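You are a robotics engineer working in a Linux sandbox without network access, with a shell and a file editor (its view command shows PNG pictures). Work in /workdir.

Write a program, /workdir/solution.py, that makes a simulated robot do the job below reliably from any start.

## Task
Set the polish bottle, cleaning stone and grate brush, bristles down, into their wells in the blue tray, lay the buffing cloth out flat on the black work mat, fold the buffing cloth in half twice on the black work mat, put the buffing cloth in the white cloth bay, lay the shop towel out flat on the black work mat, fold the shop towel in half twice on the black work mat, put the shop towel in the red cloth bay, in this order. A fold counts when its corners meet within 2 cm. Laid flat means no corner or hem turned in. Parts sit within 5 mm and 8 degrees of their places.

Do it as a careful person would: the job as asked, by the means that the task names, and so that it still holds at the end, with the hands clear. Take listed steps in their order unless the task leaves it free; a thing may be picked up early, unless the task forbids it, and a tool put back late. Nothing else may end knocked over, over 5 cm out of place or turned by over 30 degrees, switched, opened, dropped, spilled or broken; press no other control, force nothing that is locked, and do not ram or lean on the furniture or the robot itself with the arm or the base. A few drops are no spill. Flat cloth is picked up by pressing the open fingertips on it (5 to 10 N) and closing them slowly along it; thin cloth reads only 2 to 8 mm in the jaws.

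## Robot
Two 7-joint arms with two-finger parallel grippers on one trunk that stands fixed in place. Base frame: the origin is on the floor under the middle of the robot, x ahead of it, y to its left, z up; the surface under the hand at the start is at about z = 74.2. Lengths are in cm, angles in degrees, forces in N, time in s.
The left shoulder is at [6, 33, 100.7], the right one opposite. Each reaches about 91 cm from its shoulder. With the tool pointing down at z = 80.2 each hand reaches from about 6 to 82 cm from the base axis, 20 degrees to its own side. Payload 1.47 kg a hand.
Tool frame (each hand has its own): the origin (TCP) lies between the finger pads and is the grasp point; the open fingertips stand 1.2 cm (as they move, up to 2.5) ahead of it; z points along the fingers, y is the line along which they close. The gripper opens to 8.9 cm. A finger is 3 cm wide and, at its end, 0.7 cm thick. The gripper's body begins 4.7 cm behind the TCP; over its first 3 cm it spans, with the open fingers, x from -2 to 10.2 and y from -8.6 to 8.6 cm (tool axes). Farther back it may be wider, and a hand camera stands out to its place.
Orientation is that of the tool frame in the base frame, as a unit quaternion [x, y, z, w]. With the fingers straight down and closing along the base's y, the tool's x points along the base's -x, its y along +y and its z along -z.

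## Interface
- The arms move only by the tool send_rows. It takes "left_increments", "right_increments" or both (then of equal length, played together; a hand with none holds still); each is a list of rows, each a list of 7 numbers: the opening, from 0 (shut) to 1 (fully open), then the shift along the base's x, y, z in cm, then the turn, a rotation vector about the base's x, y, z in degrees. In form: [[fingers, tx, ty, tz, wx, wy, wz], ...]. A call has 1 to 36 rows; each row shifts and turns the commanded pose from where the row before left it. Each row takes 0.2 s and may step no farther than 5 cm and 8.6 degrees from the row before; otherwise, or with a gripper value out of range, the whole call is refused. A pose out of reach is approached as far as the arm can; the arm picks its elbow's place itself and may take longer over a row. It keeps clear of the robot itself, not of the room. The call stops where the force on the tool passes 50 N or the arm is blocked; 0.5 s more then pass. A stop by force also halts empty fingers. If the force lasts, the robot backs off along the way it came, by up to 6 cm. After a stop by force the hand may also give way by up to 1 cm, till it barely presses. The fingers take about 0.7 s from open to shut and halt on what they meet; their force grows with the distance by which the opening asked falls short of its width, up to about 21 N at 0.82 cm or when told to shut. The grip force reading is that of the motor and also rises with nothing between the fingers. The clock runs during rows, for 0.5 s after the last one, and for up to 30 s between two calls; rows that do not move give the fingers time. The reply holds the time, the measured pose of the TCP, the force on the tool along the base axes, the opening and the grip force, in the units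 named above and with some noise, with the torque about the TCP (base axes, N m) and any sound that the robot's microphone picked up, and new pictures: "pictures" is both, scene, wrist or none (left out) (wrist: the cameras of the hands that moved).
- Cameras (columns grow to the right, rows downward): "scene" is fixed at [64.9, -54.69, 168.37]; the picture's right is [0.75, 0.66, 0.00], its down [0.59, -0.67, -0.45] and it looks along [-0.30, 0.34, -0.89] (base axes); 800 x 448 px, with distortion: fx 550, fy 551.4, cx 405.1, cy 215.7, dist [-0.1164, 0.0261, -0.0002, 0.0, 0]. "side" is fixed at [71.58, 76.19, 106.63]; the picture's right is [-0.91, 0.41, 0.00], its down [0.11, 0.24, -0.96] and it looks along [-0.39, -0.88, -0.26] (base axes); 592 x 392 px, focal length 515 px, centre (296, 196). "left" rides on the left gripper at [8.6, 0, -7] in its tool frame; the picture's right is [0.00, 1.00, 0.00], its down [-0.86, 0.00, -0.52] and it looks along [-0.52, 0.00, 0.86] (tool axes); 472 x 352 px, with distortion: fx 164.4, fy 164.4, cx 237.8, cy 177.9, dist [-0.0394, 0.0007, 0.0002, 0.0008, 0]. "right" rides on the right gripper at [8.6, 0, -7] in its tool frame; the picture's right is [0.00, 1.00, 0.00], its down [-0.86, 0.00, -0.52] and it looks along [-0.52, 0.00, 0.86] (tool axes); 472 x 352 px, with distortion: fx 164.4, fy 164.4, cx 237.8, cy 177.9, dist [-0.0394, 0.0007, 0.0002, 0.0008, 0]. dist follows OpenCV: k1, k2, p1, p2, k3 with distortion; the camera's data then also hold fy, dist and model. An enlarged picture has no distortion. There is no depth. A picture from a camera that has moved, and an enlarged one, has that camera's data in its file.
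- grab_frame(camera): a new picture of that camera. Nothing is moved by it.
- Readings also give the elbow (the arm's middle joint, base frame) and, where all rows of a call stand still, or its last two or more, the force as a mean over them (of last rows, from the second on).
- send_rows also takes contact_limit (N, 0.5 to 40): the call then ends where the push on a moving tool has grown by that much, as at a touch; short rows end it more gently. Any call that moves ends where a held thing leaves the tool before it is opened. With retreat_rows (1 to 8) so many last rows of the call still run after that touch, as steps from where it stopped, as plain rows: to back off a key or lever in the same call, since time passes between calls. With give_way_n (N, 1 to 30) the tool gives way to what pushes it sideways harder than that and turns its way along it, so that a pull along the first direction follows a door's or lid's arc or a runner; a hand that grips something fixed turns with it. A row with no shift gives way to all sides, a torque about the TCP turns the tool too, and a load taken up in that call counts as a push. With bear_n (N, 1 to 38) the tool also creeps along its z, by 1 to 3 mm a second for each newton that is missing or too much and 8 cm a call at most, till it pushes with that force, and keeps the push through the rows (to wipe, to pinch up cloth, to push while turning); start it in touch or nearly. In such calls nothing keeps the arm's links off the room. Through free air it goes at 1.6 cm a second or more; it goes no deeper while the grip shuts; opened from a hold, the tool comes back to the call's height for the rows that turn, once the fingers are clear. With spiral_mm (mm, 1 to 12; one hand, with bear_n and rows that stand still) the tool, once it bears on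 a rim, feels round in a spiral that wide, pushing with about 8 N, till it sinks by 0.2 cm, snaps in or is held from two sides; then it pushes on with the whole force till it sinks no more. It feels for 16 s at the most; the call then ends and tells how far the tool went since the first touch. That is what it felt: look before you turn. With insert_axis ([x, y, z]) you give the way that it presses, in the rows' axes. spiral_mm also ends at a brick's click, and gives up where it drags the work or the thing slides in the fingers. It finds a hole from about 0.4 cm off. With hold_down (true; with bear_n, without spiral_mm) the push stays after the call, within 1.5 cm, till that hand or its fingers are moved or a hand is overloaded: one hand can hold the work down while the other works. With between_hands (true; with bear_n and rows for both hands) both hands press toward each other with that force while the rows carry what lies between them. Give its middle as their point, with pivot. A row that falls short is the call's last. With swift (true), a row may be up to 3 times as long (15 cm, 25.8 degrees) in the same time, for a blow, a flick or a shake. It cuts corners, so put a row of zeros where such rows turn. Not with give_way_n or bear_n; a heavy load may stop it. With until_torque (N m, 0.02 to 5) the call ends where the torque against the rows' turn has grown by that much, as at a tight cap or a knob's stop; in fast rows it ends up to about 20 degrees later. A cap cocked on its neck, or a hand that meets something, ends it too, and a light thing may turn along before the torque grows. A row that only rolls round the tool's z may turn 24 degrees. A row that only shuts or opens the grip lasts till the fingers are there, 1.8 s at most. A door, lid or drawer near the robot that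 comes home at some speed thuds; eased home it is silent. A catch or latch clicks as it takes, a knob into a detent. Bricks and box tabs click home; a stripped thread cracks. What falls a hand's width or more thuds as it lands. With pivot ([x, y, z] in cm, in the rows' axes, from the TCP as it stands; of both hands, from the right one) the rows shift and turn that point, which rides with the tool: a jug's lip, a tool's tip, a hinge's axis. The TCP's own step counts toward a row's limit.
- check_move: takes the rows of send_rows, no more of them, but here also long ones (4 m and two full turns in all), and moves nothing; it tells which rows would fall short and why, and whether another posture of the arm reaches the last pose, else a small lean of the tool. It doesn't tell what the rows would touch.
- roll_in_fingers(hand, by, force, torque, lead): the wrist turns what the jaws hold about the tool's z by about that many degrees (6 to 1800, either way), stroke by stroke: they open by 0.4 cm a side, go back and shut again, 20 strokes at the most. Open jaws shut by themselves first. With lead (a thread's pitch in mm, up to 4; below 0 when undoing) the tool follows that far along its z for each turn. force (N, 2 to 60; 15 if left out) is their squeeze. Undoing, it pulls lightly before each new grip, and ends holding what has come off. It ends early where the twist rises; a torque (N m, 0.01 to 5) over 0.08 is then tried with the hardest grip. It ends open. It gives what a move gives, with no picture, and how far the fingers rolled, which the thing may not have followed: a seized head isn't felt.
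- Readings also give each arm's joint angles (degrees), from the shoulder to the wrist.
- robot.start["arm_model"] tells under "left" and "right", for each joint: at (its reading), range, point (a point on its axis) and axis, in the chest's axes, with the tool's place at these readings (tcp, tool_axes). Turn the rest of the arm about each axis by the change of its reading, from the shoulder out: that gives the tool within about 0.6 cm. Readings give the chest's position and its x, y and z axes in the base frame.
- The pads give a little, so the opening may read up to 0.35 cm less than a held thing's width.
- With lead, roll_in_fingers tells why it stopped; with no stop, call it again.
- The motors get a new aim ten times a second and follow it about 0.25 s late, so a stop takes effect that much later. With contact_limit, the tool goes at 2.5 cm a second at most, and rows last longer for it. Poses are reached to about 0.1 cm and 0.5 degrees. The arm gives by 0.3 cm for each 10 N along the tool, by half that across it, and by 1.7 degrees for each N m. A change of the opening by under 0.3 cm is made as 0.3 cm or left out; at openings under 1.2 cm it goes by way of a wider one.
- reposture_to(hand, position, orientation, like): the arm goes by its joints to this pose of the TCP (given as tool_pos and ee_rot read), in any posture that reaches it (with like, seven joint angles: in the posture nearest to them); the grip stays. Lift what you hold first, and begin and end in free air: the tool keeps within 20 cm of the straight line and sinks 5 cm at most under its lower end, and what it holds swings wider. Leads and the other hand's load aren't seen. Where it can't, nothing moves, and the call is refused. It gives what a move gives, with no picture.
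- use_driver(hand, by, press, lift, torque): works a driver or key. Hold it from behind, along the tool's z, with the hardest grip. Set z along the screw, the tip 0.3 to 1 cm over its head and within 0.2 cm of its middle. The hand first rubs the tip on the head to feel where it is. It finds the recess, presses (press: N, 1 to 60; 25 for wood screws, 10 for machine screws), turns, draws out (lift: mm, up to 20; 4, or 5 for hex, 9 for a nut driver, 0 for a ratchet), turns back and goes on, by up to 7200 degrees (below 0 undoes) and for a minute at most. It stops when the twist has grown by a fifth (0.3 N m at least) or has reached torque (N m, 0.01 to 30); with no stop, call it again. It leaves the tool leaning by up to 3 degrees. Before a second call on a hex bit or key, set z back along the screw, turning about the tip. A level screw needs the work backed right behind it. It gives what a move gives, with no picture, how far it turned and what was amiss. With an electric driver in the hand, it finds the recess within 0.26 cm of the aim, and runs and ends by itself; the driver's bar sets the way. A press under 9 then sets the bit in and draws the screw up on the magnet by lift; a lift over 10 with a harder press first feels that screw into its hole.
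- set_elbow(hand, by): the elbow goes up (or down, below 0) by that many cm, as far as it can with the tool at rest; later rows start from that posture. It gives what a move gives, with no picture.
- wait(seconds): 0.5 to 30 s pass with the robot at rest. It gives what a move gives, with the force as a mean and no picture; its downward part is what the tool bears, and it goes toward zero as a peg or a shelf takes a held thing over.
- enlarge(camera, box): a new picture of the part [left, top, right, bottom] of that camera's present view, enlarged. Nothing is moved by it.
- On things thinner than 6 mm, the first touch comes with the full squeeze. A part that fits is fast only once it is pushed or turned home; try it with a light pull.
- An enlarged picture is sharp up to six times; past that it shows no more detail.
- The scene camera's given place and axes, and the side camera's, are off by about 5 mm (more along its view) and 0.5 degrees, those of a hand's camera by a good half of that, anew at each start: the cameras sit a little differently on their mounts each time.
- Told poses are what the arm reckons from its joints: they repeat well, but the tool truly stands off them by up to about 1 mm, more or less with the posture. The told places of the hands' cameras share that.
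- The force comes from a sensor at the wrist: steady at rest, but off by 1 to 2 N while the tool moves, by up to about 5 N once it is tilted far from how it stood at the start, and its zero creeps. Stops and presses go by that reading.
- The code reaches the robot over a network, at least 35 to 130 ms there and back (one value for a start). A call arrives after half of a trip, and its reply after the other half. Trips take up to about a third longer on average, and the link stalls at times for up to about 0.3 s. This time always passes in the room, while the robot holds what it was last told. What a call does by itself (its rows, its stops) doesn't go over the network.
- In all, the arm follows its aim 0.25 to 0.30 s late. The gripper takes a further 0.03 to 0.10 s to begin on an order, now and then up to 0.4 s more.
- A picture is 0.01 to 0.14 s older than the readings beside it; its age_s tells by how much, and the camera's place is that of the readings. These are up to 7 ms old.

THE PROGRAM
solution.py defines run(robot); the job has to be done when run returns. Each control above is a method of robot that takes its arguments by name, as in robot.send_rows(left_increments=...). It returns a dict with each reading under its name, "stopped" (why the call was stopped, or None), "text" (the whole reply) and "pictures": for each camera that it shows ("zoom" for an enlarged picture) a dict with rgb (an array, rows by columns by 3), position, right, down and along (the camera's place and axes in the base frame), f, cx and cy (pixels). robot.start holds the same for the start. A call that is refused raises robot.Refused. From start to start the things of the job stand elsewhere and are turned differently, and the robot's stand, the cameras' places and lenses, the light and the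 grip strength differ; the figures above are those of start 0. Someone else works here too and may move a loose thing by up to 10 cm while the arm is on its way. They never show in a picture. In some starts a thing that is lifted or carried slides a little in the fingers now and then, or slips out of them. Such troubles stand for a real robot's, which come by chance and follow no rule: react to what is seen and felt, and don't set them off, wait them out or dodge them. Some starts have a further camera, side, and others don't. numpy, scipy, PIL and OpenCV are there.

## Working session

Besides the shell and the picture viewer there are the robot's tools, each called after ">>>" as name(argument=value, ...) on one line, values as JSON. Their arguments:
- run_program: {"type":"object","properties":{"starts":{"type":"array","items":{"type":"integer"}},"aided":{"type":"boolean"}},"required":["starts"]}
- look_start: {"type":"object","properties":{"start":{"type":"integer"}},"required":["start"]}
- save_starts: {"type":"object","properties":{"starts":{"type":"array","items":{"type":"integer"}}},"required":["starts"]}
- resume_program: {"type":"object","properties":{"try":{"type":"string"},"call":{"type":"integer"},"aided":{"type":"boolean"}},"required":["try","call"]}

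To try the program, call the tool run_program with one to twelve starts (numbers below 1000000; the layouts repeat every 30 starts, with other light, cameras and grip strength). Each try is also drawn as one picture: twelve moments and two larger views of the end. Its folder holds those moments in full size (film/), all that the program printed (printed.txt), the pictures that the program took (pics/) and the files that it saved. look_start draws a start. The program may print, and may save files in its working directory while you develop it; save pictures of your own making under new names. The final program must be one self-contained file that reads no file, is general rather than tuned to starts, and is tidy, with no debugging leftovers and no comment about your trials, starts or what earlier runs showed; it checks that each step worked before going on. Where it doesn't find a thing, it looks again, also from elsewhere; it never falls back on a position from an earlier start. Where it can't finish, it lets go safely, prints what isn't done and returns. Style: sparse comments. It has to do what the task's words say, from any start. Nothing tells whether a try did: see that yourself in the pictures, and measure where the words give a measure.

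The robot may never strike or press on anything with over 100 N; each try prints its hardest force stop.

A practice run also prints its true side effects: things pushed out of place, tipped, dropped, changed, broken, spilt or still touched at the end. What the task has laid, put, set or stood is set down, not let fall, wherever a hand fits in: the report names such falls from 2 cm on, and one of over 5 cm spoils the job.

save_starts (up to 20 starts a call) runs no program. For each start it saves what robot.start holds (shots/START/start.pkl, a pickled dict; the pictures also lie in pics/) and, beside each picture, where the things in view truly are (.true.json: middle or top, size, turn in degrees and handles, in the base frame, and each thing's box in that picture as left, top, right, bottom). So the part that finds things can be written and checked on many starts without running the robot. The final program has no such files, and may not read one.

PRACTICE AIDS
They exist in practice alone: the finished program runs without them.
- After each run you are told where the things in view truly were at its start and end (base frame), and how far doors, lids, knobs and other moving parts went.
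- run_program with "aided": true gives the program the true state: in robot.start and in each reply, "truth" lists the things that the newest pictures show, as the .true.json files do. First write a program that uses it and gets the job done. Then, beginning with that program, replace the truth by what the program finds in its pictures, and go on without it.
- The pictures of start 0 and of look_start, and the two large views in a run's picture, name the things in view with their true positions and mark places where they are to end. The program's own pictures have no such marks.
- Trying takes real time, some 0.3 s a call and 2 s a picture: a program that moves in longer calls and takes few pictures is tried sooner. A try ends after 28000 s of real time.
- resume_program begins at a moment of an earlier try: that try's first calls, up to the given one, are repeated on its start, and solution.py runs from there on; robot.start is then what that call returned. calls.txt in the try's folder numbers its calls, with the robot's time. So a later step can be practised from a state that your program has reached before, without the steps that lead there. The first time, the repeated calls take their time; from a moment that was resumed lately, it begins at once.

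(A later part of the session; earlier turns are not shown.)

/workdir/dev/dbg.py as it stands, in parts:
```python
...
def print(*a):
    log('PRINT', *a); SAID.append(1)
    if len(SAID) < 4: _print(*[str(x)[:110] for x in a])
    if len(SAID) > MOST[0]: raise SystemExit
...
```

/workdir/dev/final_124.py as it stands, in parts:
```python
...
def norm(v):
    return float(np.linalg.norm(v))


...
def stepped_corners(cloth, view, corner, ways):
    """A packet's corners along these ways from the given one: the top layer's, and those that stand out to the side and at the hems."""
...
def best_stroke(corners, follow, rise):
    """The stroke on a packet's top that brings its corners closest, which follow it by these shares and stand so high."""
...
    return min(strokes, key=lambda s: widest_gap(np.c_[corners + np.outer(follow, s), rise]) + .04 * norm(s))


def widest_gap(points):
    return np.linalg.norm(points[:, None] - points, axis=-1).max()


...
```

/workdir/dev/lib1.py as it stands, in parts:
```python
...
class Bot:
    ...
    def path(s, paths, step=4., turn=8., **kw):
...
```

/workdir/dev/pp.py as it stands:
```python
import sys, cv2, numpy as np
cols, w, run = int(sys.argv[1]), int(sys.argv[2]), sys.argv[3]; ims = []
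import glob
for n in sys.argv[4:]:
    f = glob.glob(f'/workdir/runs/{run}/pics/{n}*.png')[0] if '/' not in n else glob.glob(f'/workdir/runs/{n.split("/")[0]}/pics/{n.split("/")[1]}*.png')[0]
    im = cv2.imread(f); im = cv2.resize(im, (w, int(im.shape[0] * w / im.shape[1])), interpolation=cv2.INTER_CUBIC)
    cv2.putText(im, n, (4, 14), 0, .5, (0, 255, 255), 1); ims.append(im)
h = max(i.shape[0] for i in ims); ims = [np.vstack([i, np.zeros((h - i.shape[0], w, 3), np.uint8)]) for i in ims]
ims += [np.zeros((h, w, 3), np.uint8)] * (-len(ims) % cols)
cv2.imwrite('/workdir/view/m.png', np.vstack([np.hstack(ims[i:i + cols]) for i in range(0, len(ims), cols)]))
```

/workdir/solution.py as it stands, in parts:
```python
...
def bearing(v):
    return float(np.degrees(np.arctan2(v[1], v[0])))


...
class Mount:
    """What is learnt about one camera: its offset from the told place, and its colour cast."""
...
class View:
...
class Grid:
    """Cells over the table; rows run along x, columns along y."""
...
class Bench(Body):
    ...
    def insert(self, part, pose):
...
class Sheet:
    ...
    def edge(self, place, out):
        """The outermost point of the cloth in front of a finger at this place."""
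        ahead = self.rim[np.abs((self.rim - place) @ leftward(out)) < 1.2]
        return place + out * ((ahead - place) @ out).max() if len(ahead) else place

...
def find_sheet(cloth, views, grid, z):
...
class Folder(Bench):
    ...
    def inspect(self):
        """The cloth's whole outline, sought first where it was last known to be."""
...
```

View /workdir/view/m74.png

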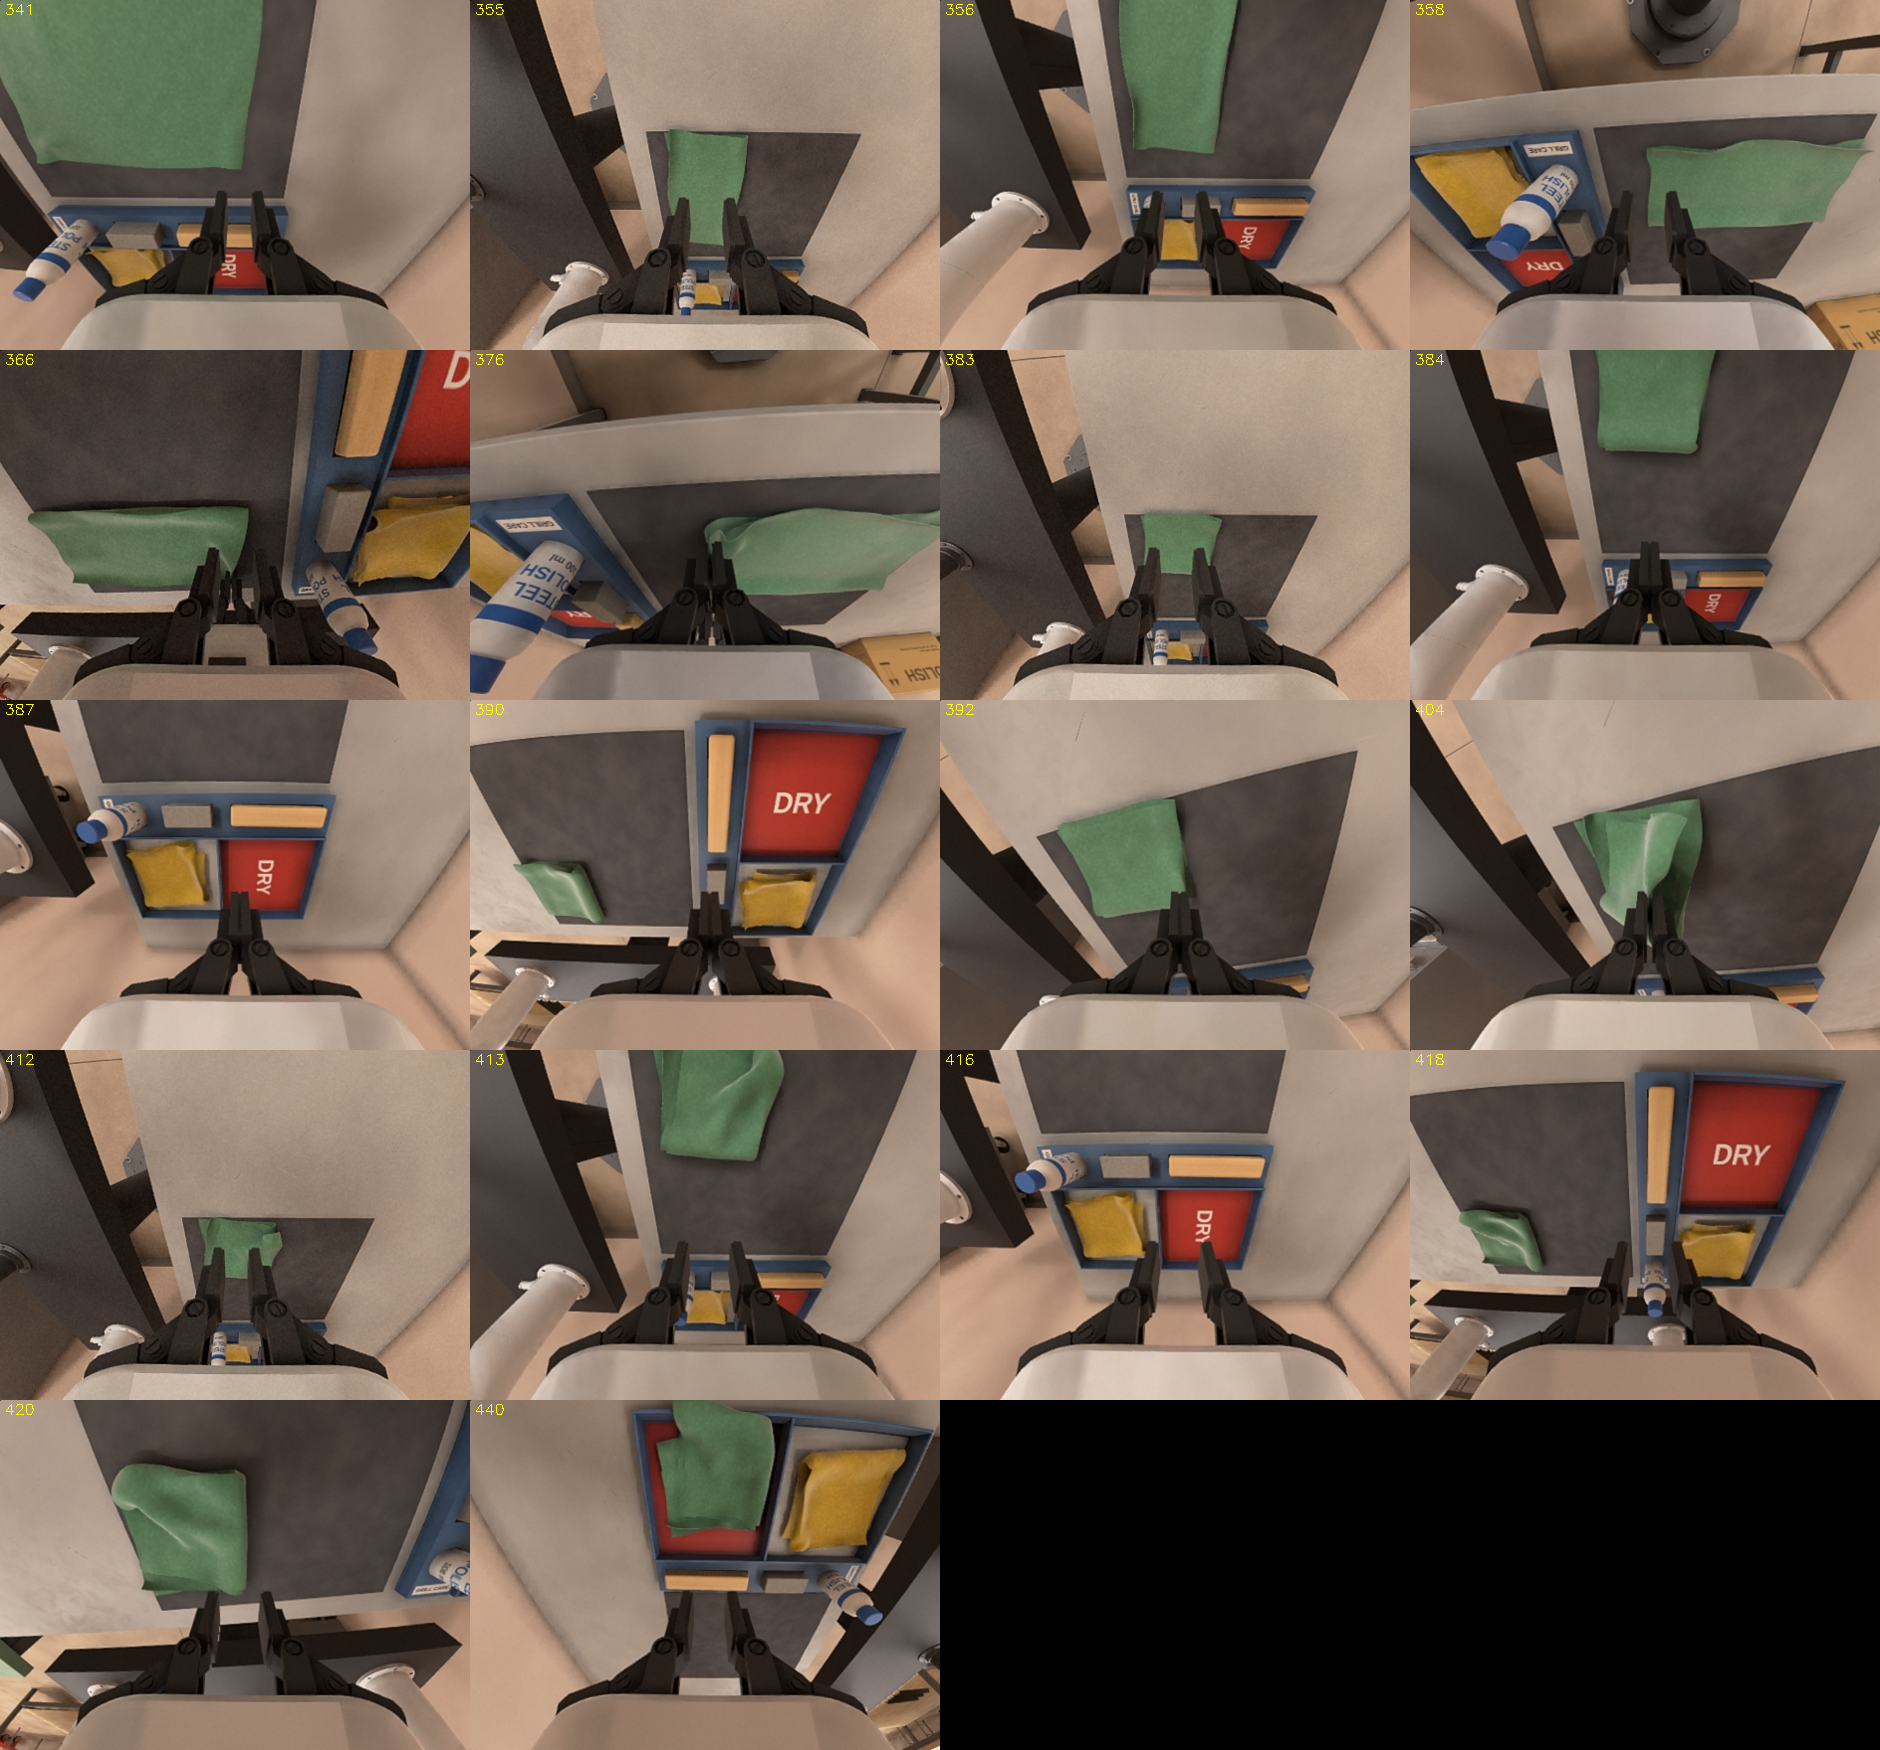

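View /workdir/view/m75.png

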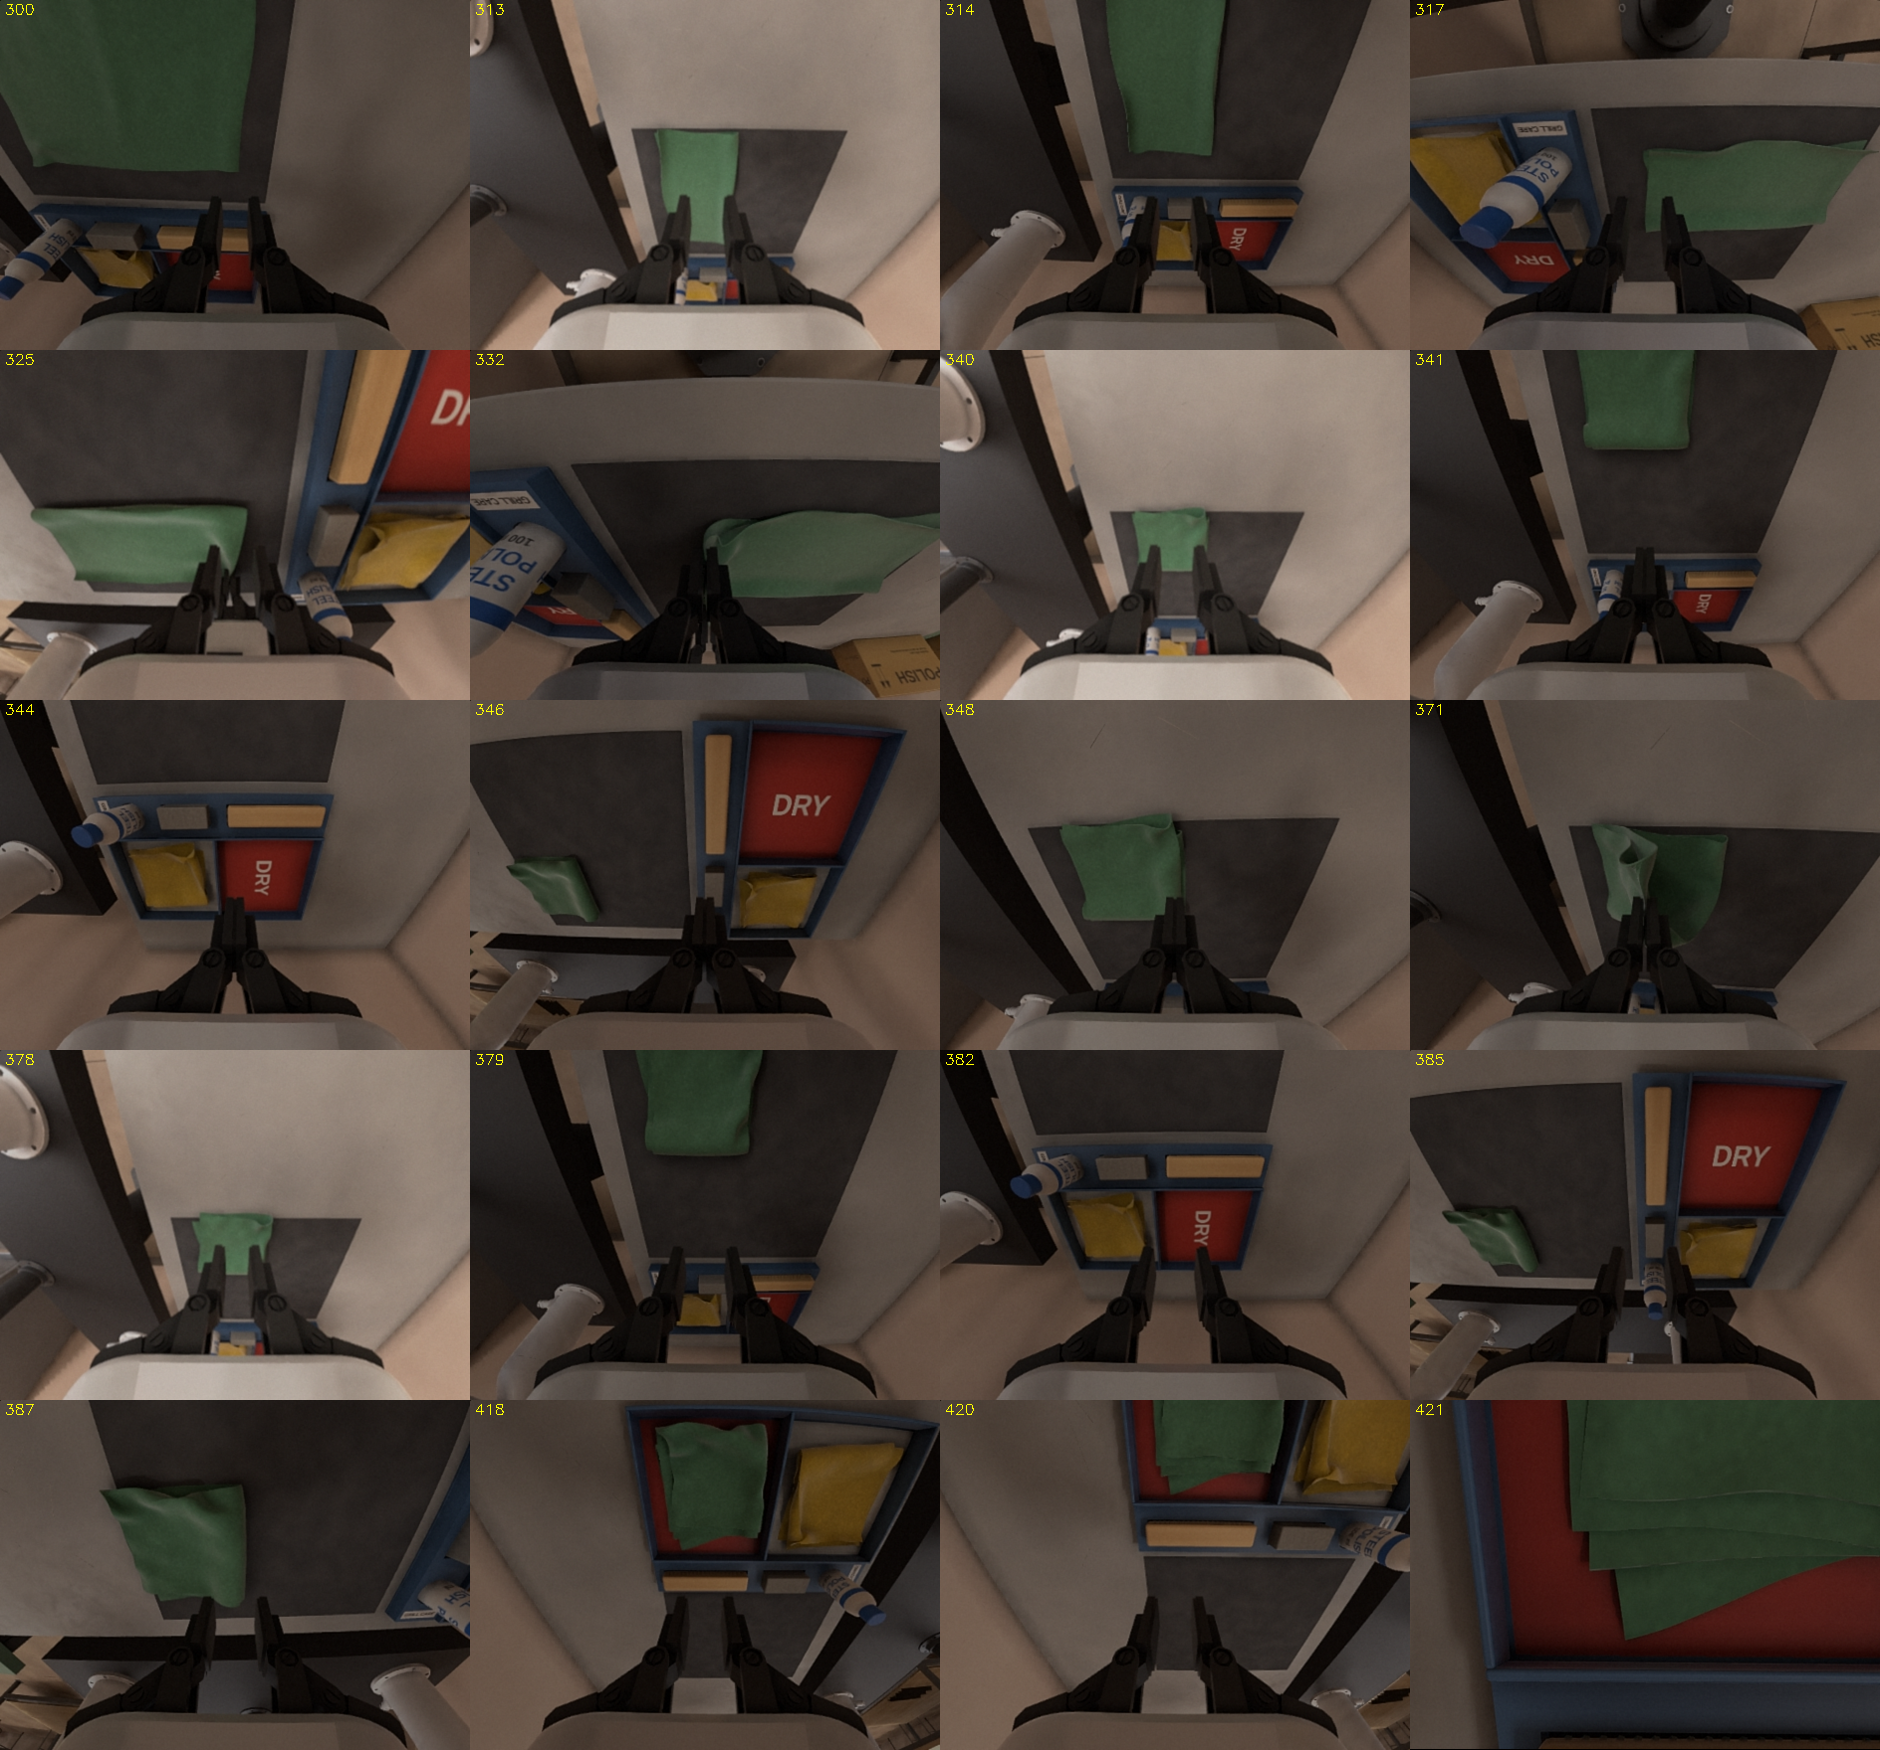

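```bash
cd /workdir; python3 dev/pp.py 4 470 124_start78 186 187 191 200 207 222 231 234 242 251 258 410; cp view/m.png view/m78.png; python3 dev/pp.py 4 470 124_start80 333 360 361 368 381 388 392 400 402; cp view/m.png view/m80.png; sed -n '/^def stepped_corners/,/^def [a-z_]*(/p;/^def best_stroke/,/^def /p' src/p5*.py; grep -n "Cloth(" -A3 src/p*.py | head -30
```

```text
def stepped_corners(cloth, view, corner, ways):
    """A packet's corners along these ways from the given one: the top layer's, and those that stand out to the side and at the hems."""
    steps = Grid((-8, -8), (2.5, 2.5), .04)
    rgb = view.sample(view.project(np.dstack([corner + steps.xy @ ways, np.full(steps.shape, MAT + .8)]))[0])
    glow, shown = np.log(rgb[..., :2].sum(-1)), colour(cloth.tint, cv2.GaussianBlur(rgb, (0, 0), 1)) > .5
    plain = cv2.erode(np.uint8(shown & ~shadow_lines(glow) & ~shadow_lines(glow.T.copy()).T), np.ones((19, 19)))
    labels = cv2.connectedComponents(plain, connectivity=4)[1]
    inmost = np.bincount(labels[:50, :50].ravel(), minlength=2)[1:]
    if not inmost.any():
        return np.zeros((3, 2))
    face = steps.xy[labels == 1 + inmost.argmax()] + .5
    body = steps.xy[cv2.morphologyEx(np.uint8(shown), cv2.MORPH_OPEN, np.ones((3, 3))) > 0]
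    return np.array([points[(points @ way).argmax()] for points, way in ((face, (1, 1)), (body, (.6, 1)), (body, (1, .45)))])


def best_stroke(corners, follow, rise):
def best_stroke(corners, follow, rise):
    """The stroke on a packet's top that brings its corners closest, which follow it by these shares and stand so high."""
    strokes = Grid((-2, -2), (2.5, 2.3), .2).xy.reshape(-1, 2)
    return min(strokes, key=lambda s: widest_gap(np.c_[corners + np.outer(follow, s), rise]) + .04 * norm(s))


def widest_gap(points):
src/p5_sheets.py:27:CLOTHS = (Cloth('buffing cloth', 'yellow', WHITE_BAY, False, 1, ((.6, 0), (0, 0)), BITE, 6, .4, .22, ((.8, 1.5), (.2, .8))),
src/p5_sheets.py:28:          Cloth('shop towel', 'green', RED_BAY, True, .1, ((.6, 1.2), (.25, .5)), 2.7, 10, 0, .28, ((.9, .6), (.65, .3))))
src/p5_sheets.py-29-
src/p5_sheets.py-30-
src/p5_sheets.py-31-def leftward(v):
```

View /workdir/view/m78.png

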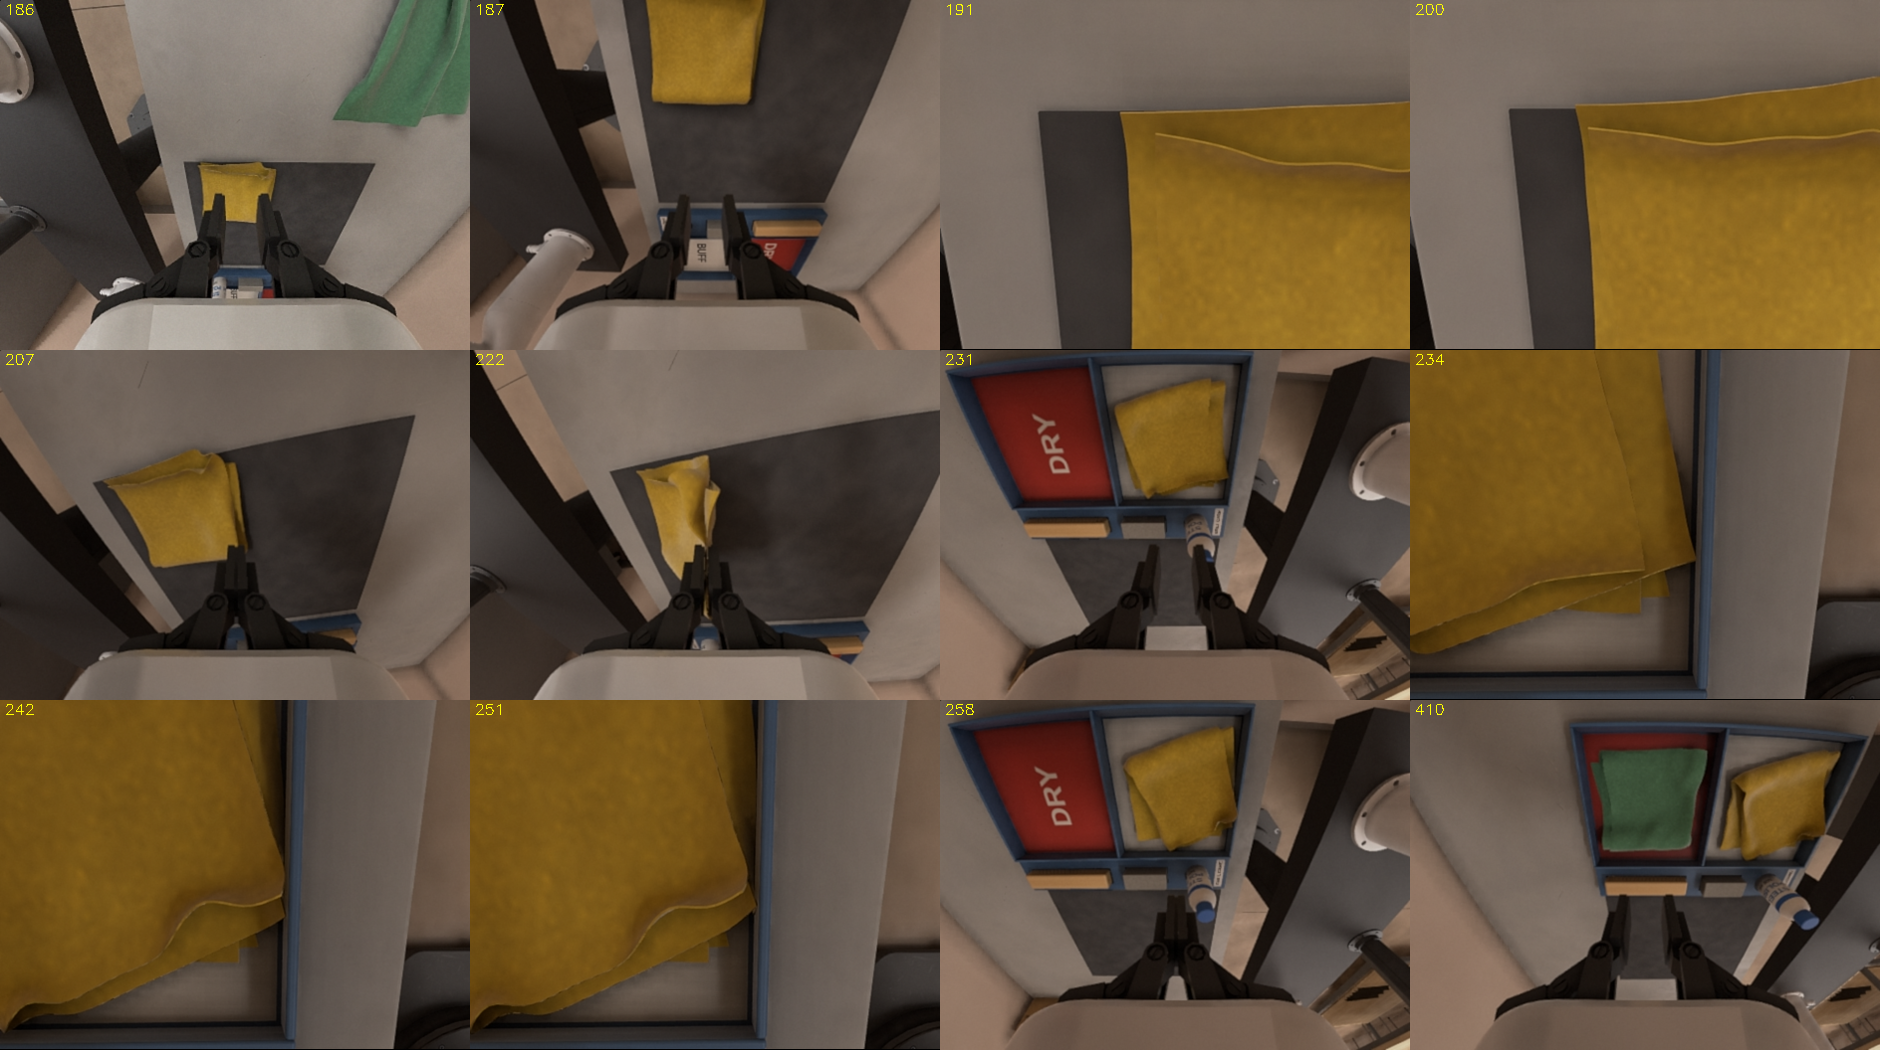

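View /workdir/view/m80.png

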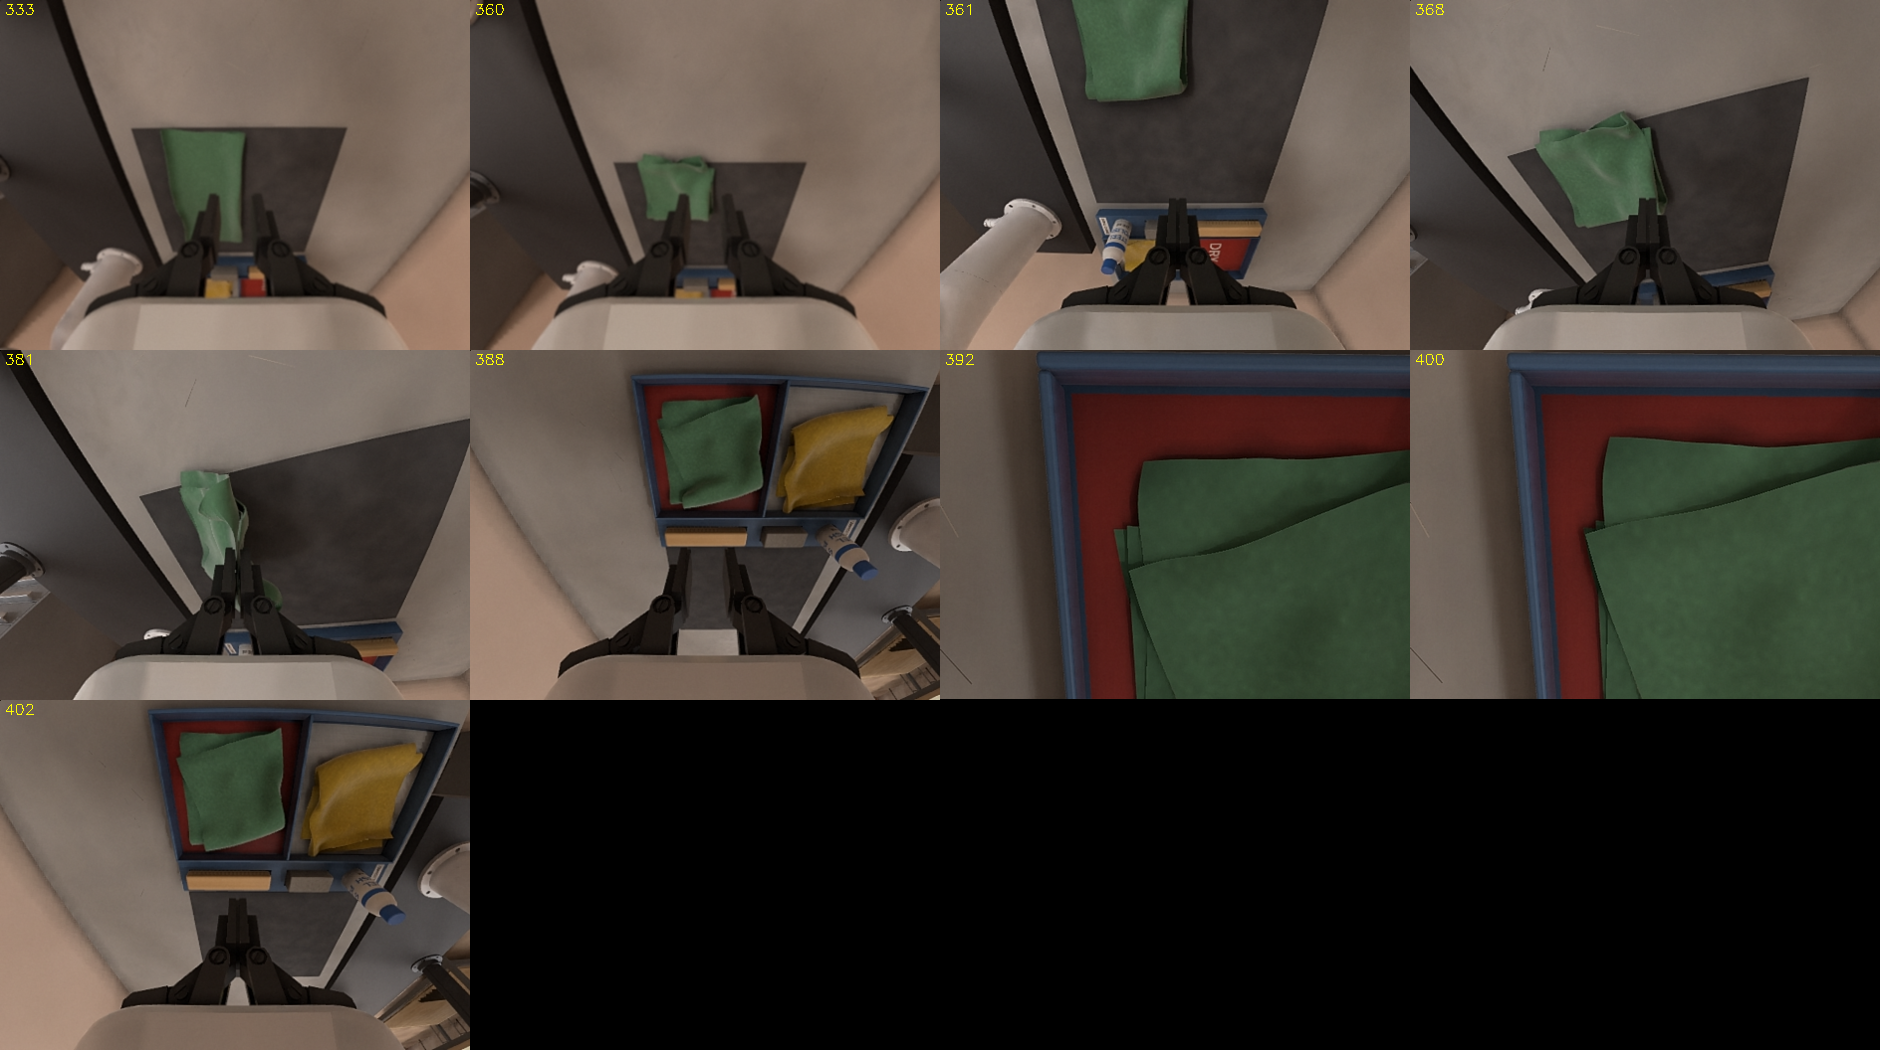

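```bash
cd /workdir; grep -c "layer" runs/12[23]_start*/printed.txt | grep -v ":0"; sed -n '/^class View/,/^class /p' solution.py | head -40; grep -n "^BAY_SIZE\|^WHITE_BAY\|^RED_BAY\|^BITE\|^MAT\b\|^MAT =" solution.py; head -c 500 runs/124_start74/pics/355_left.json; sed -n '/^class Sheet/,/^def /p' solution.py | head -70
```

```text
runs/122_start64/printed.txt:1
runs/122_start67/printed.txt:3
runs/123_start0/printed.txt:1
runs/123_start5/printed.txt:1
class View:
    def __init__(self, picture, mount, opening=None):
        self.mount, self.opening = mount, opening
        self.told_axes = np.array([picture[k] for k in ('right', 'down', 'along')], float)
        self.told_place = vec(picture['position'])
        self.focal = vec(picture['f'], picture.get('fy') or picture['f'])
        self.centre = vec(picture['cx'], picture['cy']) - .5
        self.dist = picture.get('dist')
        self.rgb = cv2.GaussianBlur(np.asarray(picture['rgb'], np.float32)[..., :3], (0, 0), .6) + 4
        if mount.white is None:
            mount.white = self.neutral()
        self.rgb /= mount.white

    @property
    def place(self):
        return self.told_place + self.mount.offset[:3] @ self.told_axes

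    @property
    def axes(self):
        return turn(self.mount.offset[3:]) @ self.told_axes

    def neutral(self):
        """The cast of the grey table and the black mat, which fill most of the work area."""
        rgb, seen = self.plan(Grid((25, -45), (70, 45), 1), TABLE)
        tint = np.log(rgb[seen] / rgb[seen][:, 1:2])
        mode = vec(.1, 0, -.1)
        for radius in (.4, .25, .15, .1, .1):
            near = np.linalg.norm(tint - mode, axis=1) < radius
            mode = np.median(tint[near], axis=0) if near.any() else mode
        return np.exp(mode).astype(np.float32)

    def project(self, points):
        """Pixels of these points, and whether they are in view and clear of the own hand."""
        q = (np.asarray(points, float) - self.place) @ self.axes.T
        depth = np.maximum(q[..., 2], 1e-3)
        x, y = np.clip(q[..., 0] / depth, -2, 2), np.clip(q[..., 1] / depth, -2, 2)
        seen = q[..., 2] > 1
        if self.opening is not None:
            gap = (self.opening / 2 - .2) / 13
            seen &= (y < .08 + .08 * (self.opening / 8.9) ** 3) | ((np.abs(x) < gap) & (y < .6))
350:WHITE_BAY, RED_BAY, BAY_SIZE = vec(-9, -3.2), vec(9, -3.2), vec(17.6, 18)
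891:BITE = 3.4
{"position": [42.75, 17.77, 101.01], "right": [1.0, -0.0004, -0.0012], "down": [0.0003, -0.8572, 0.515], "along": [-0.0012, -0.515, -0.8572], "f": 164.4, "cx": 237.8, "cy": 177.9, "fy": 164.4, "dist": [-0.0394, 0.0007, 0.0002, 0.0008, 0], "model": "radial", "age_s": 0.118}class Sheet:
    """A cloth's outline from above. Side k runs counter-clockwise from corner k to the next."""

    def __init__(self, rim, views, is_whole):
        self.rim, self.views, self.is_whole = rim, views, is_whole
        self.area = cv2.contourArea(np.float32(rim))
        box = cv2.boxPoints(cv2.minAreaRect(np.float32(rim)))
        self.centre = vec(box.mean(0))
        tips = sorted(box, key=lambda p: (bearing(p - self.centre) + 180) % 360)
        for k in list(range(4)) * 3:
            tips[k] = rim[(rim @ leftward(tips[k - 1] - tips[(k + 1) % 4])).argmax()]
        self.tips = np.roll(tips, -np.argmin(np.sum(tips, 1)), 0)
        self.outs = np.array([-leftward(unit(self.tips[(k + 1) % 4] - self.tips[k])) for k in range(4)])
        self.corners = np.array([self.full_corner(k) for k in range(4)])
        self.sides = np.linalg.norm(np.roll(self.corners, -1, 0) - self.corners, axis=1)
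        self.gaps = np.array([np.linalg.norm(rim - corner, axis=1).min() for corner in self.corners])

    def full_corner(self, k):
        """Where the corner would be if none of it were turned in."""
        near, outs = self.rim[np.linalg.norm(self.rim - self.tips[k], axis=1) < 5], self.outs[[k - 1, k]]
        return np.linalg.lstsq(outs, (near @ outs.T).max(0), rcond=.05)[0]

    def edge(self, place, out):
        """The outermost point of the cloth in front of a finger at this place."""
        ahead = self.rim[np.abs((self.rim - place) @ leftward(out)) < 1.2]
        return place + out * ((ahead - place) @ out).max() if len(ahead) else place

    def ways_out(self, k):
        """The outward directions at corner k: across the near or far hem, and across the right or left one."""
        return self.outs[[(3, 0), (1, 0), (1, 2), (3, 2)][k], ]

    def measures(self, depth, width, play):
        """Whether it is a rectangle so deep, away from the robot, and so wide."""
        return np.abs(self.sides - (depth, width, depth, width)).max() < play and self.gaps.max() < play + .3

    def turned_in(self, slack):
        """The far corners that fall short by more than this slack or are blunt, with how far each should come out."""
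        found = {}
        for k, side in ((FAR_RIGHT, 0), (FAR_LEFT, 2)):
            missing = np.clip(vec(CLOTH + .4 - self.sides[side], CLOTH - self.sides[1]), 0, (5, self.gaps[k] * 1.5))
            if missing[0] > slack or self.gaps[k] > .85:
                found[k] = (missing + .7 * max(self.gaps[k] - .5, 0)) @ self.ways_out(k)
        return found

    def bow(self):
        """How far the near hem lags behind the line between its corners, and where."""
        marks, out = np.linspace(self.corners[NEAR_RIGHT], self.corners[NEAR_LEFT], 11)[3:-3], self.outs[3]
        return max((((mark - self.edge(mark, out)) @ out, self.edge(mark, out)) for mark in marks), key=lambda found: found[0])

    def is_flat(self):
        return self.measures(CLOTH + .5, CLOTH + .5, 1.25) and self.gaps.max() < 1.05 and self.area > 712


def find_sheet(cloth, views, grid, z):
```

```bash
cd /workdir; cat > dev/oh.py <<'E'
import sys, glob, json, os, numpy as np, cv2
sys.path.insert(0, '/workdir/dev')
import final_124 as S
from multiprocessing import Pool
def load(f, m):
    p = json.load(open(f[:-4] + '.json')); p['rgb'] = cv2.imread(f)[..., ::-1]
    return S.View(p, m, 4.5), p
def job(run):
    out = []
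    files = {int(os.path.basename(f).split('_')[0]): f for f in glob.glob(f'/workdir/runs/{run}/pics/*_[lr]*.png')}
    ms = [S.Mount(*A) for _ in 'lr']
    for m, h in zip(ms, ('left', 'right')): load(f'/workdir/runs/{run}/pics/000_{h}.png', m)
    for n in sorted(files):
        if n and files[n].endswith('left.png') and files.get(n + 1, '').endswith('right.png'):
            (a, pa), (b, pb) = load(files[n], ms[0]), load(files[n + 1], ms[1])
            c = (np.array(pa['position'][:2]) + pb['position'][:2]) / 2
            for cloth in S.CLOTHS:
                s = S.find_sheet(cloth, [a, b], S.Grid(c - (20, 16), c + (20, 19), .15), S.MAT + .1)
                if s and 130 < s.area < 420 and abs(s.centre[1] - c[1]) < 8 and s.is_whole:
                    pl = s.corners[S.NEAR_LEFT] + np.array([13, -6.3])
                    out.append(f"{n}{cloth.tint[0]} A{s.area:.0f} x{s.edge(pl, np.array([1., 0]))[0]:.1f} b{S.bearing(s.outs[1]):.0f}")
    return run + ': ' + ' | '.join(out)
import inspect
A = [.3] * (len(inspect.signature(S.Mount.__init__).parameters) - 1)
if __name__ == '__main__':
    with Pool(6) as p:
        for l in p.map(job, [f'124_start{s}' for s in range(73, 85)] + ['122_start64']): print(l)
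E
sed -n '/^class Mount/,/^class /p' solution.py | head -12; time timeout 60 python3 dev/oh.py; grep layer runs/122_start64/printed.txt runs/123_start[05]/printed.txt
```

```text
class Mount:
    """What is learnt about one camera: its offset from the told place, and its colour cast."""

    def __init__(self):
        self.offset = np.zeros(6)
        self.white = None


class View:
124_start73: 149y A283 x48.9 b-4 | 304g A287 x49.0 b-2 | 330g A195 x48.9 b-1
124_start74: 198y A278 x49.2 b-1 | 225y A177 x49.4 b5 | 355g A280 x49.8 b-0
124_start75: 150y A291 x47.0 b-3 | 177y A193 x47.0 b-1 | 313g A290 x45.8 b1 | 340g A196 x46.1 b5
124_start76: 146y A285 x41.3 b-2 | 176y A191 x41.6 b-3 | 351g A286 x41.0 b-1 | 377g A195 x41.3 b-3
124_start77: 160y A285 x49.1 b-2 | 189y A187 x49.5 b1 | 319g A285 x48.1 b-1 | 345g A194 x48.9 b6
124_start78: 159y A280 x49.7 b-2 | 347g A281 x49.6 b-1 | 376g A195 x49.8 b-5
124_start79: 198y A285 x42.3 b-3 | 225y A183 x42.7 b3 | 340g A255 x39.4 b7 | 367g A187 x42.0 b3
124_start80: 153y A282 x41.6 b-2 | 184y A190 x41.9 b3 | 333g A288 x41.2 b-1 | 360g A195 x41.4 b-5
124_start81: 152y A281 x49.4 b-4 | 314g A284 x50.5 b-4 | 344g A202 x50.5 b-6
124_start82: 155y A281 x48.7 b-3 | 324g A289 x48.6 b-0 | 351g A207 x48.4 b1
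124_start83: 147y A287 x50.1 b-2 | 319g A288 x50.1 b-0
124_start84: 154y A281 x45.9 b-0 | 180y A177 x46.9 b11 | 331g A282 x46.9 b-2 | 358g A188 x47.5 b2
122_start64: 156y A285 x48.9 b-3 | 334g A290 x48.5 b-2
runs/122_start64/printed.txt:shop towel: a layer has stayed on the mat
runs/123_start0/printed.txt:shop towel: a layer has stayed on the mat
runs/123_start5/printed.txt:shop towel: a layer has stayed on the mat
real	0m3.853s
user	0m5.835s
sys	0m1.101s
```

```bash
cd /workdir; cat > dev/st.py <<'E'
import sys, json, numpy as np, cv2
sys.path.insert(0, '/workdir/dev')
import final_124 as S
def load(f, m, o=None):
    p = json.load(open(f[:-4] + '.json')); p['rgb'] = cv2.imread(f)[..., ::-1]
    return S.View(p, m, o)
for run, n, k, corner, sy in (('124_start75', 421, 1, (59.5, -27.1), 1), ('124_start75', 421, 1, (60.7, -27.1), 1),('124_start75', 421, 1, (61, -28), 1), ('124_start78', 234, 0, (33, -29), -1), ('124_start78', 242, 0, (33, -29), -1), ('124_start80', 392, 1, (56.5, -52.5), -1)):
    m = S.Mount(); load(f'/workdir/runs/{run}/pics/000_right.png', m, 8.9)
    v = load(f'/workdir/runs/{run}/pics/{n}_zoom.png', m); cloth = S.CLOTHS[k]
    ways = np.eye(2) * np.sign(cloth.bay[0]) * [[1], [sy]]
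    top, aside, ahead = S.stepped_corners(cloth, v, np.array(corner), ways)
    top[1] -= .25 * (not cloth.is_stiff)
    lowest = [ahead]; top[0] = top[0] if cloth.is_stiff else min(top[0], ahead[0] - 1.6)
    between = [p for p in (aside, ahead) if min(S.norm(p - low) for low in lowest) > .4]
    corners = np.array([top] + between + lowest)
    follow, rise = np.repeat(cloth.tiers + ((0, 0),), (1, len(between), len(lowest)), 0).T
    shift = S.best_stroke(corners, follow, rise)
    print(run, n, top.round(1), aside.round(1), ahead.round(1), 'shift', shift.round(1), S.widest_gap(corners), S.widest_gap(corners + np.outer(follow, shift)))
E
python3 dev/st.py; grep -n "^64" dev/e122.txt; grep -n "layer" -B3 -A3 runs/123_start[05]/printed.txt | cut -c1-200
```

```text
124_start75 421 [ 0.6 -4.3] [-0.6 -0.2] [ 1.2 -3.6] shift [0.2 0.6] 4.189606186743574 4.060763475013046
124_start75 421 [-0.6 -4.3] [-1.8 -0.2] [ 0.  -3.6] shift [0.2 0.6] 4.189606186743574 4.060763475013046
124_start75 421 [-0.8 -3.3] [-2.   0.6] [-0.3 -2.7] shift [0.4 0.6] 4.162787527606956 4.051086274075144
124_start78 234 [-2.3 -1.3] [-1.4 -0.3] [-0.4 -1.5] shift [ 2.2 -0.2] 1.864537476158634 1.2348279232346517
124_start78 242 [-2.  -2.1] [-2.1  0.1] [-0.4 -1.3] shift [1.6 0.6] 2.243211982849595 2.124923528035777
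124_start80 392 [-0.7 -3.4] [-0.9 -0.4] [ 0.1 -2.3] shift [0.6 1.2] 3.0678983033992537 2.7846902879853657
5:64:([[33.8,-38.7,74.5],[33.8,-39.6,76.1],[32.6,-39.5,74.8],[34.3,-38.6,74.9]],[[67.4,-40.0,74.5],[66.6,-40.4,75.3],[67.2,-40.1,74.7],[68.0,-41.7,75.7]]),
runs/123_start0/printed.txt-1-polish bottle: the part did not sink into its well
runs/123_start0/printed.txt-2-polish bottle: the part did not sink into its well
runs/123_start0/printed.txt:3:shop towel: a layer has stayed on the mat
--
runs/123_start5/printed.txt:1:shop towel: a layer has stayed on the mat
```

```bash
cd /workdir; grep -h -A0 "closed\|scooped\|behind" runs/123_start*/printed.txt | cut -c1-170 | head -70; sed -n 296,335p runs/124_start74/calls.txt | tr '\n' ';'; head -c 600 runs/124_start74/pics/404_right.json
```

```text
296 543.4 s send_rows;297 543.5 s grab_frame;298 543.6 s grab_frame;299 545.1 s send_rows;300 546.4 s send_rows;301 549.5 s send_rows;302 550.6 s send_rows;303 551.7 s send_rows;304 552.8 s send_rows;305 554.4 s send_rows;306 555.5 s send_rows;307 559.4 s send_rows;308 563.3 s send_rows;309 565.2 s send_rows;310 565.3 s grab_frame;311 565.4 s grab_frame;312 568.4 s send_rows;313 568.5 s grab_frame;314 570.0 s send_rows;315 571.3 s send_rows;316 574.4 s send_rows;317 575.5 s send_rows;318 576.5 s send_rows;319 577.8 s send_rows;320 581.1 s send_rows;321 581.2 s grab_frame;322 582.7 s send_rows;323 584.0 s send_rows;324 587.0 s send_rows;325 588.1 s send_rows;326 593.8 s send_rows;327 595.5 s send_rows;328 596.8 s send_rows;329 597.9 s send_rows;330 598.0 s grab_frame;331 601.9 s send_rows;332 605.8 s send_rows;333 606.9 s send_rows;334 609.6 s send_rows;335 613.5 s send_rows;{"position": [46.97, 12.47, 92.6], "right": [0.9634, -0.2542, -0.0854], "down": [-0.1729, -0.8325, 0.5264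], "along": [-0.2049, -0.4923, -0.846], "f": 164.4, "cx": 237.8, "cy": 177.9, "fy": 164.4, "dist": [-0.0394, 0.0007, 0.0002, 0.0008, 0], "model": "radial", "age_s": 0.125}
```

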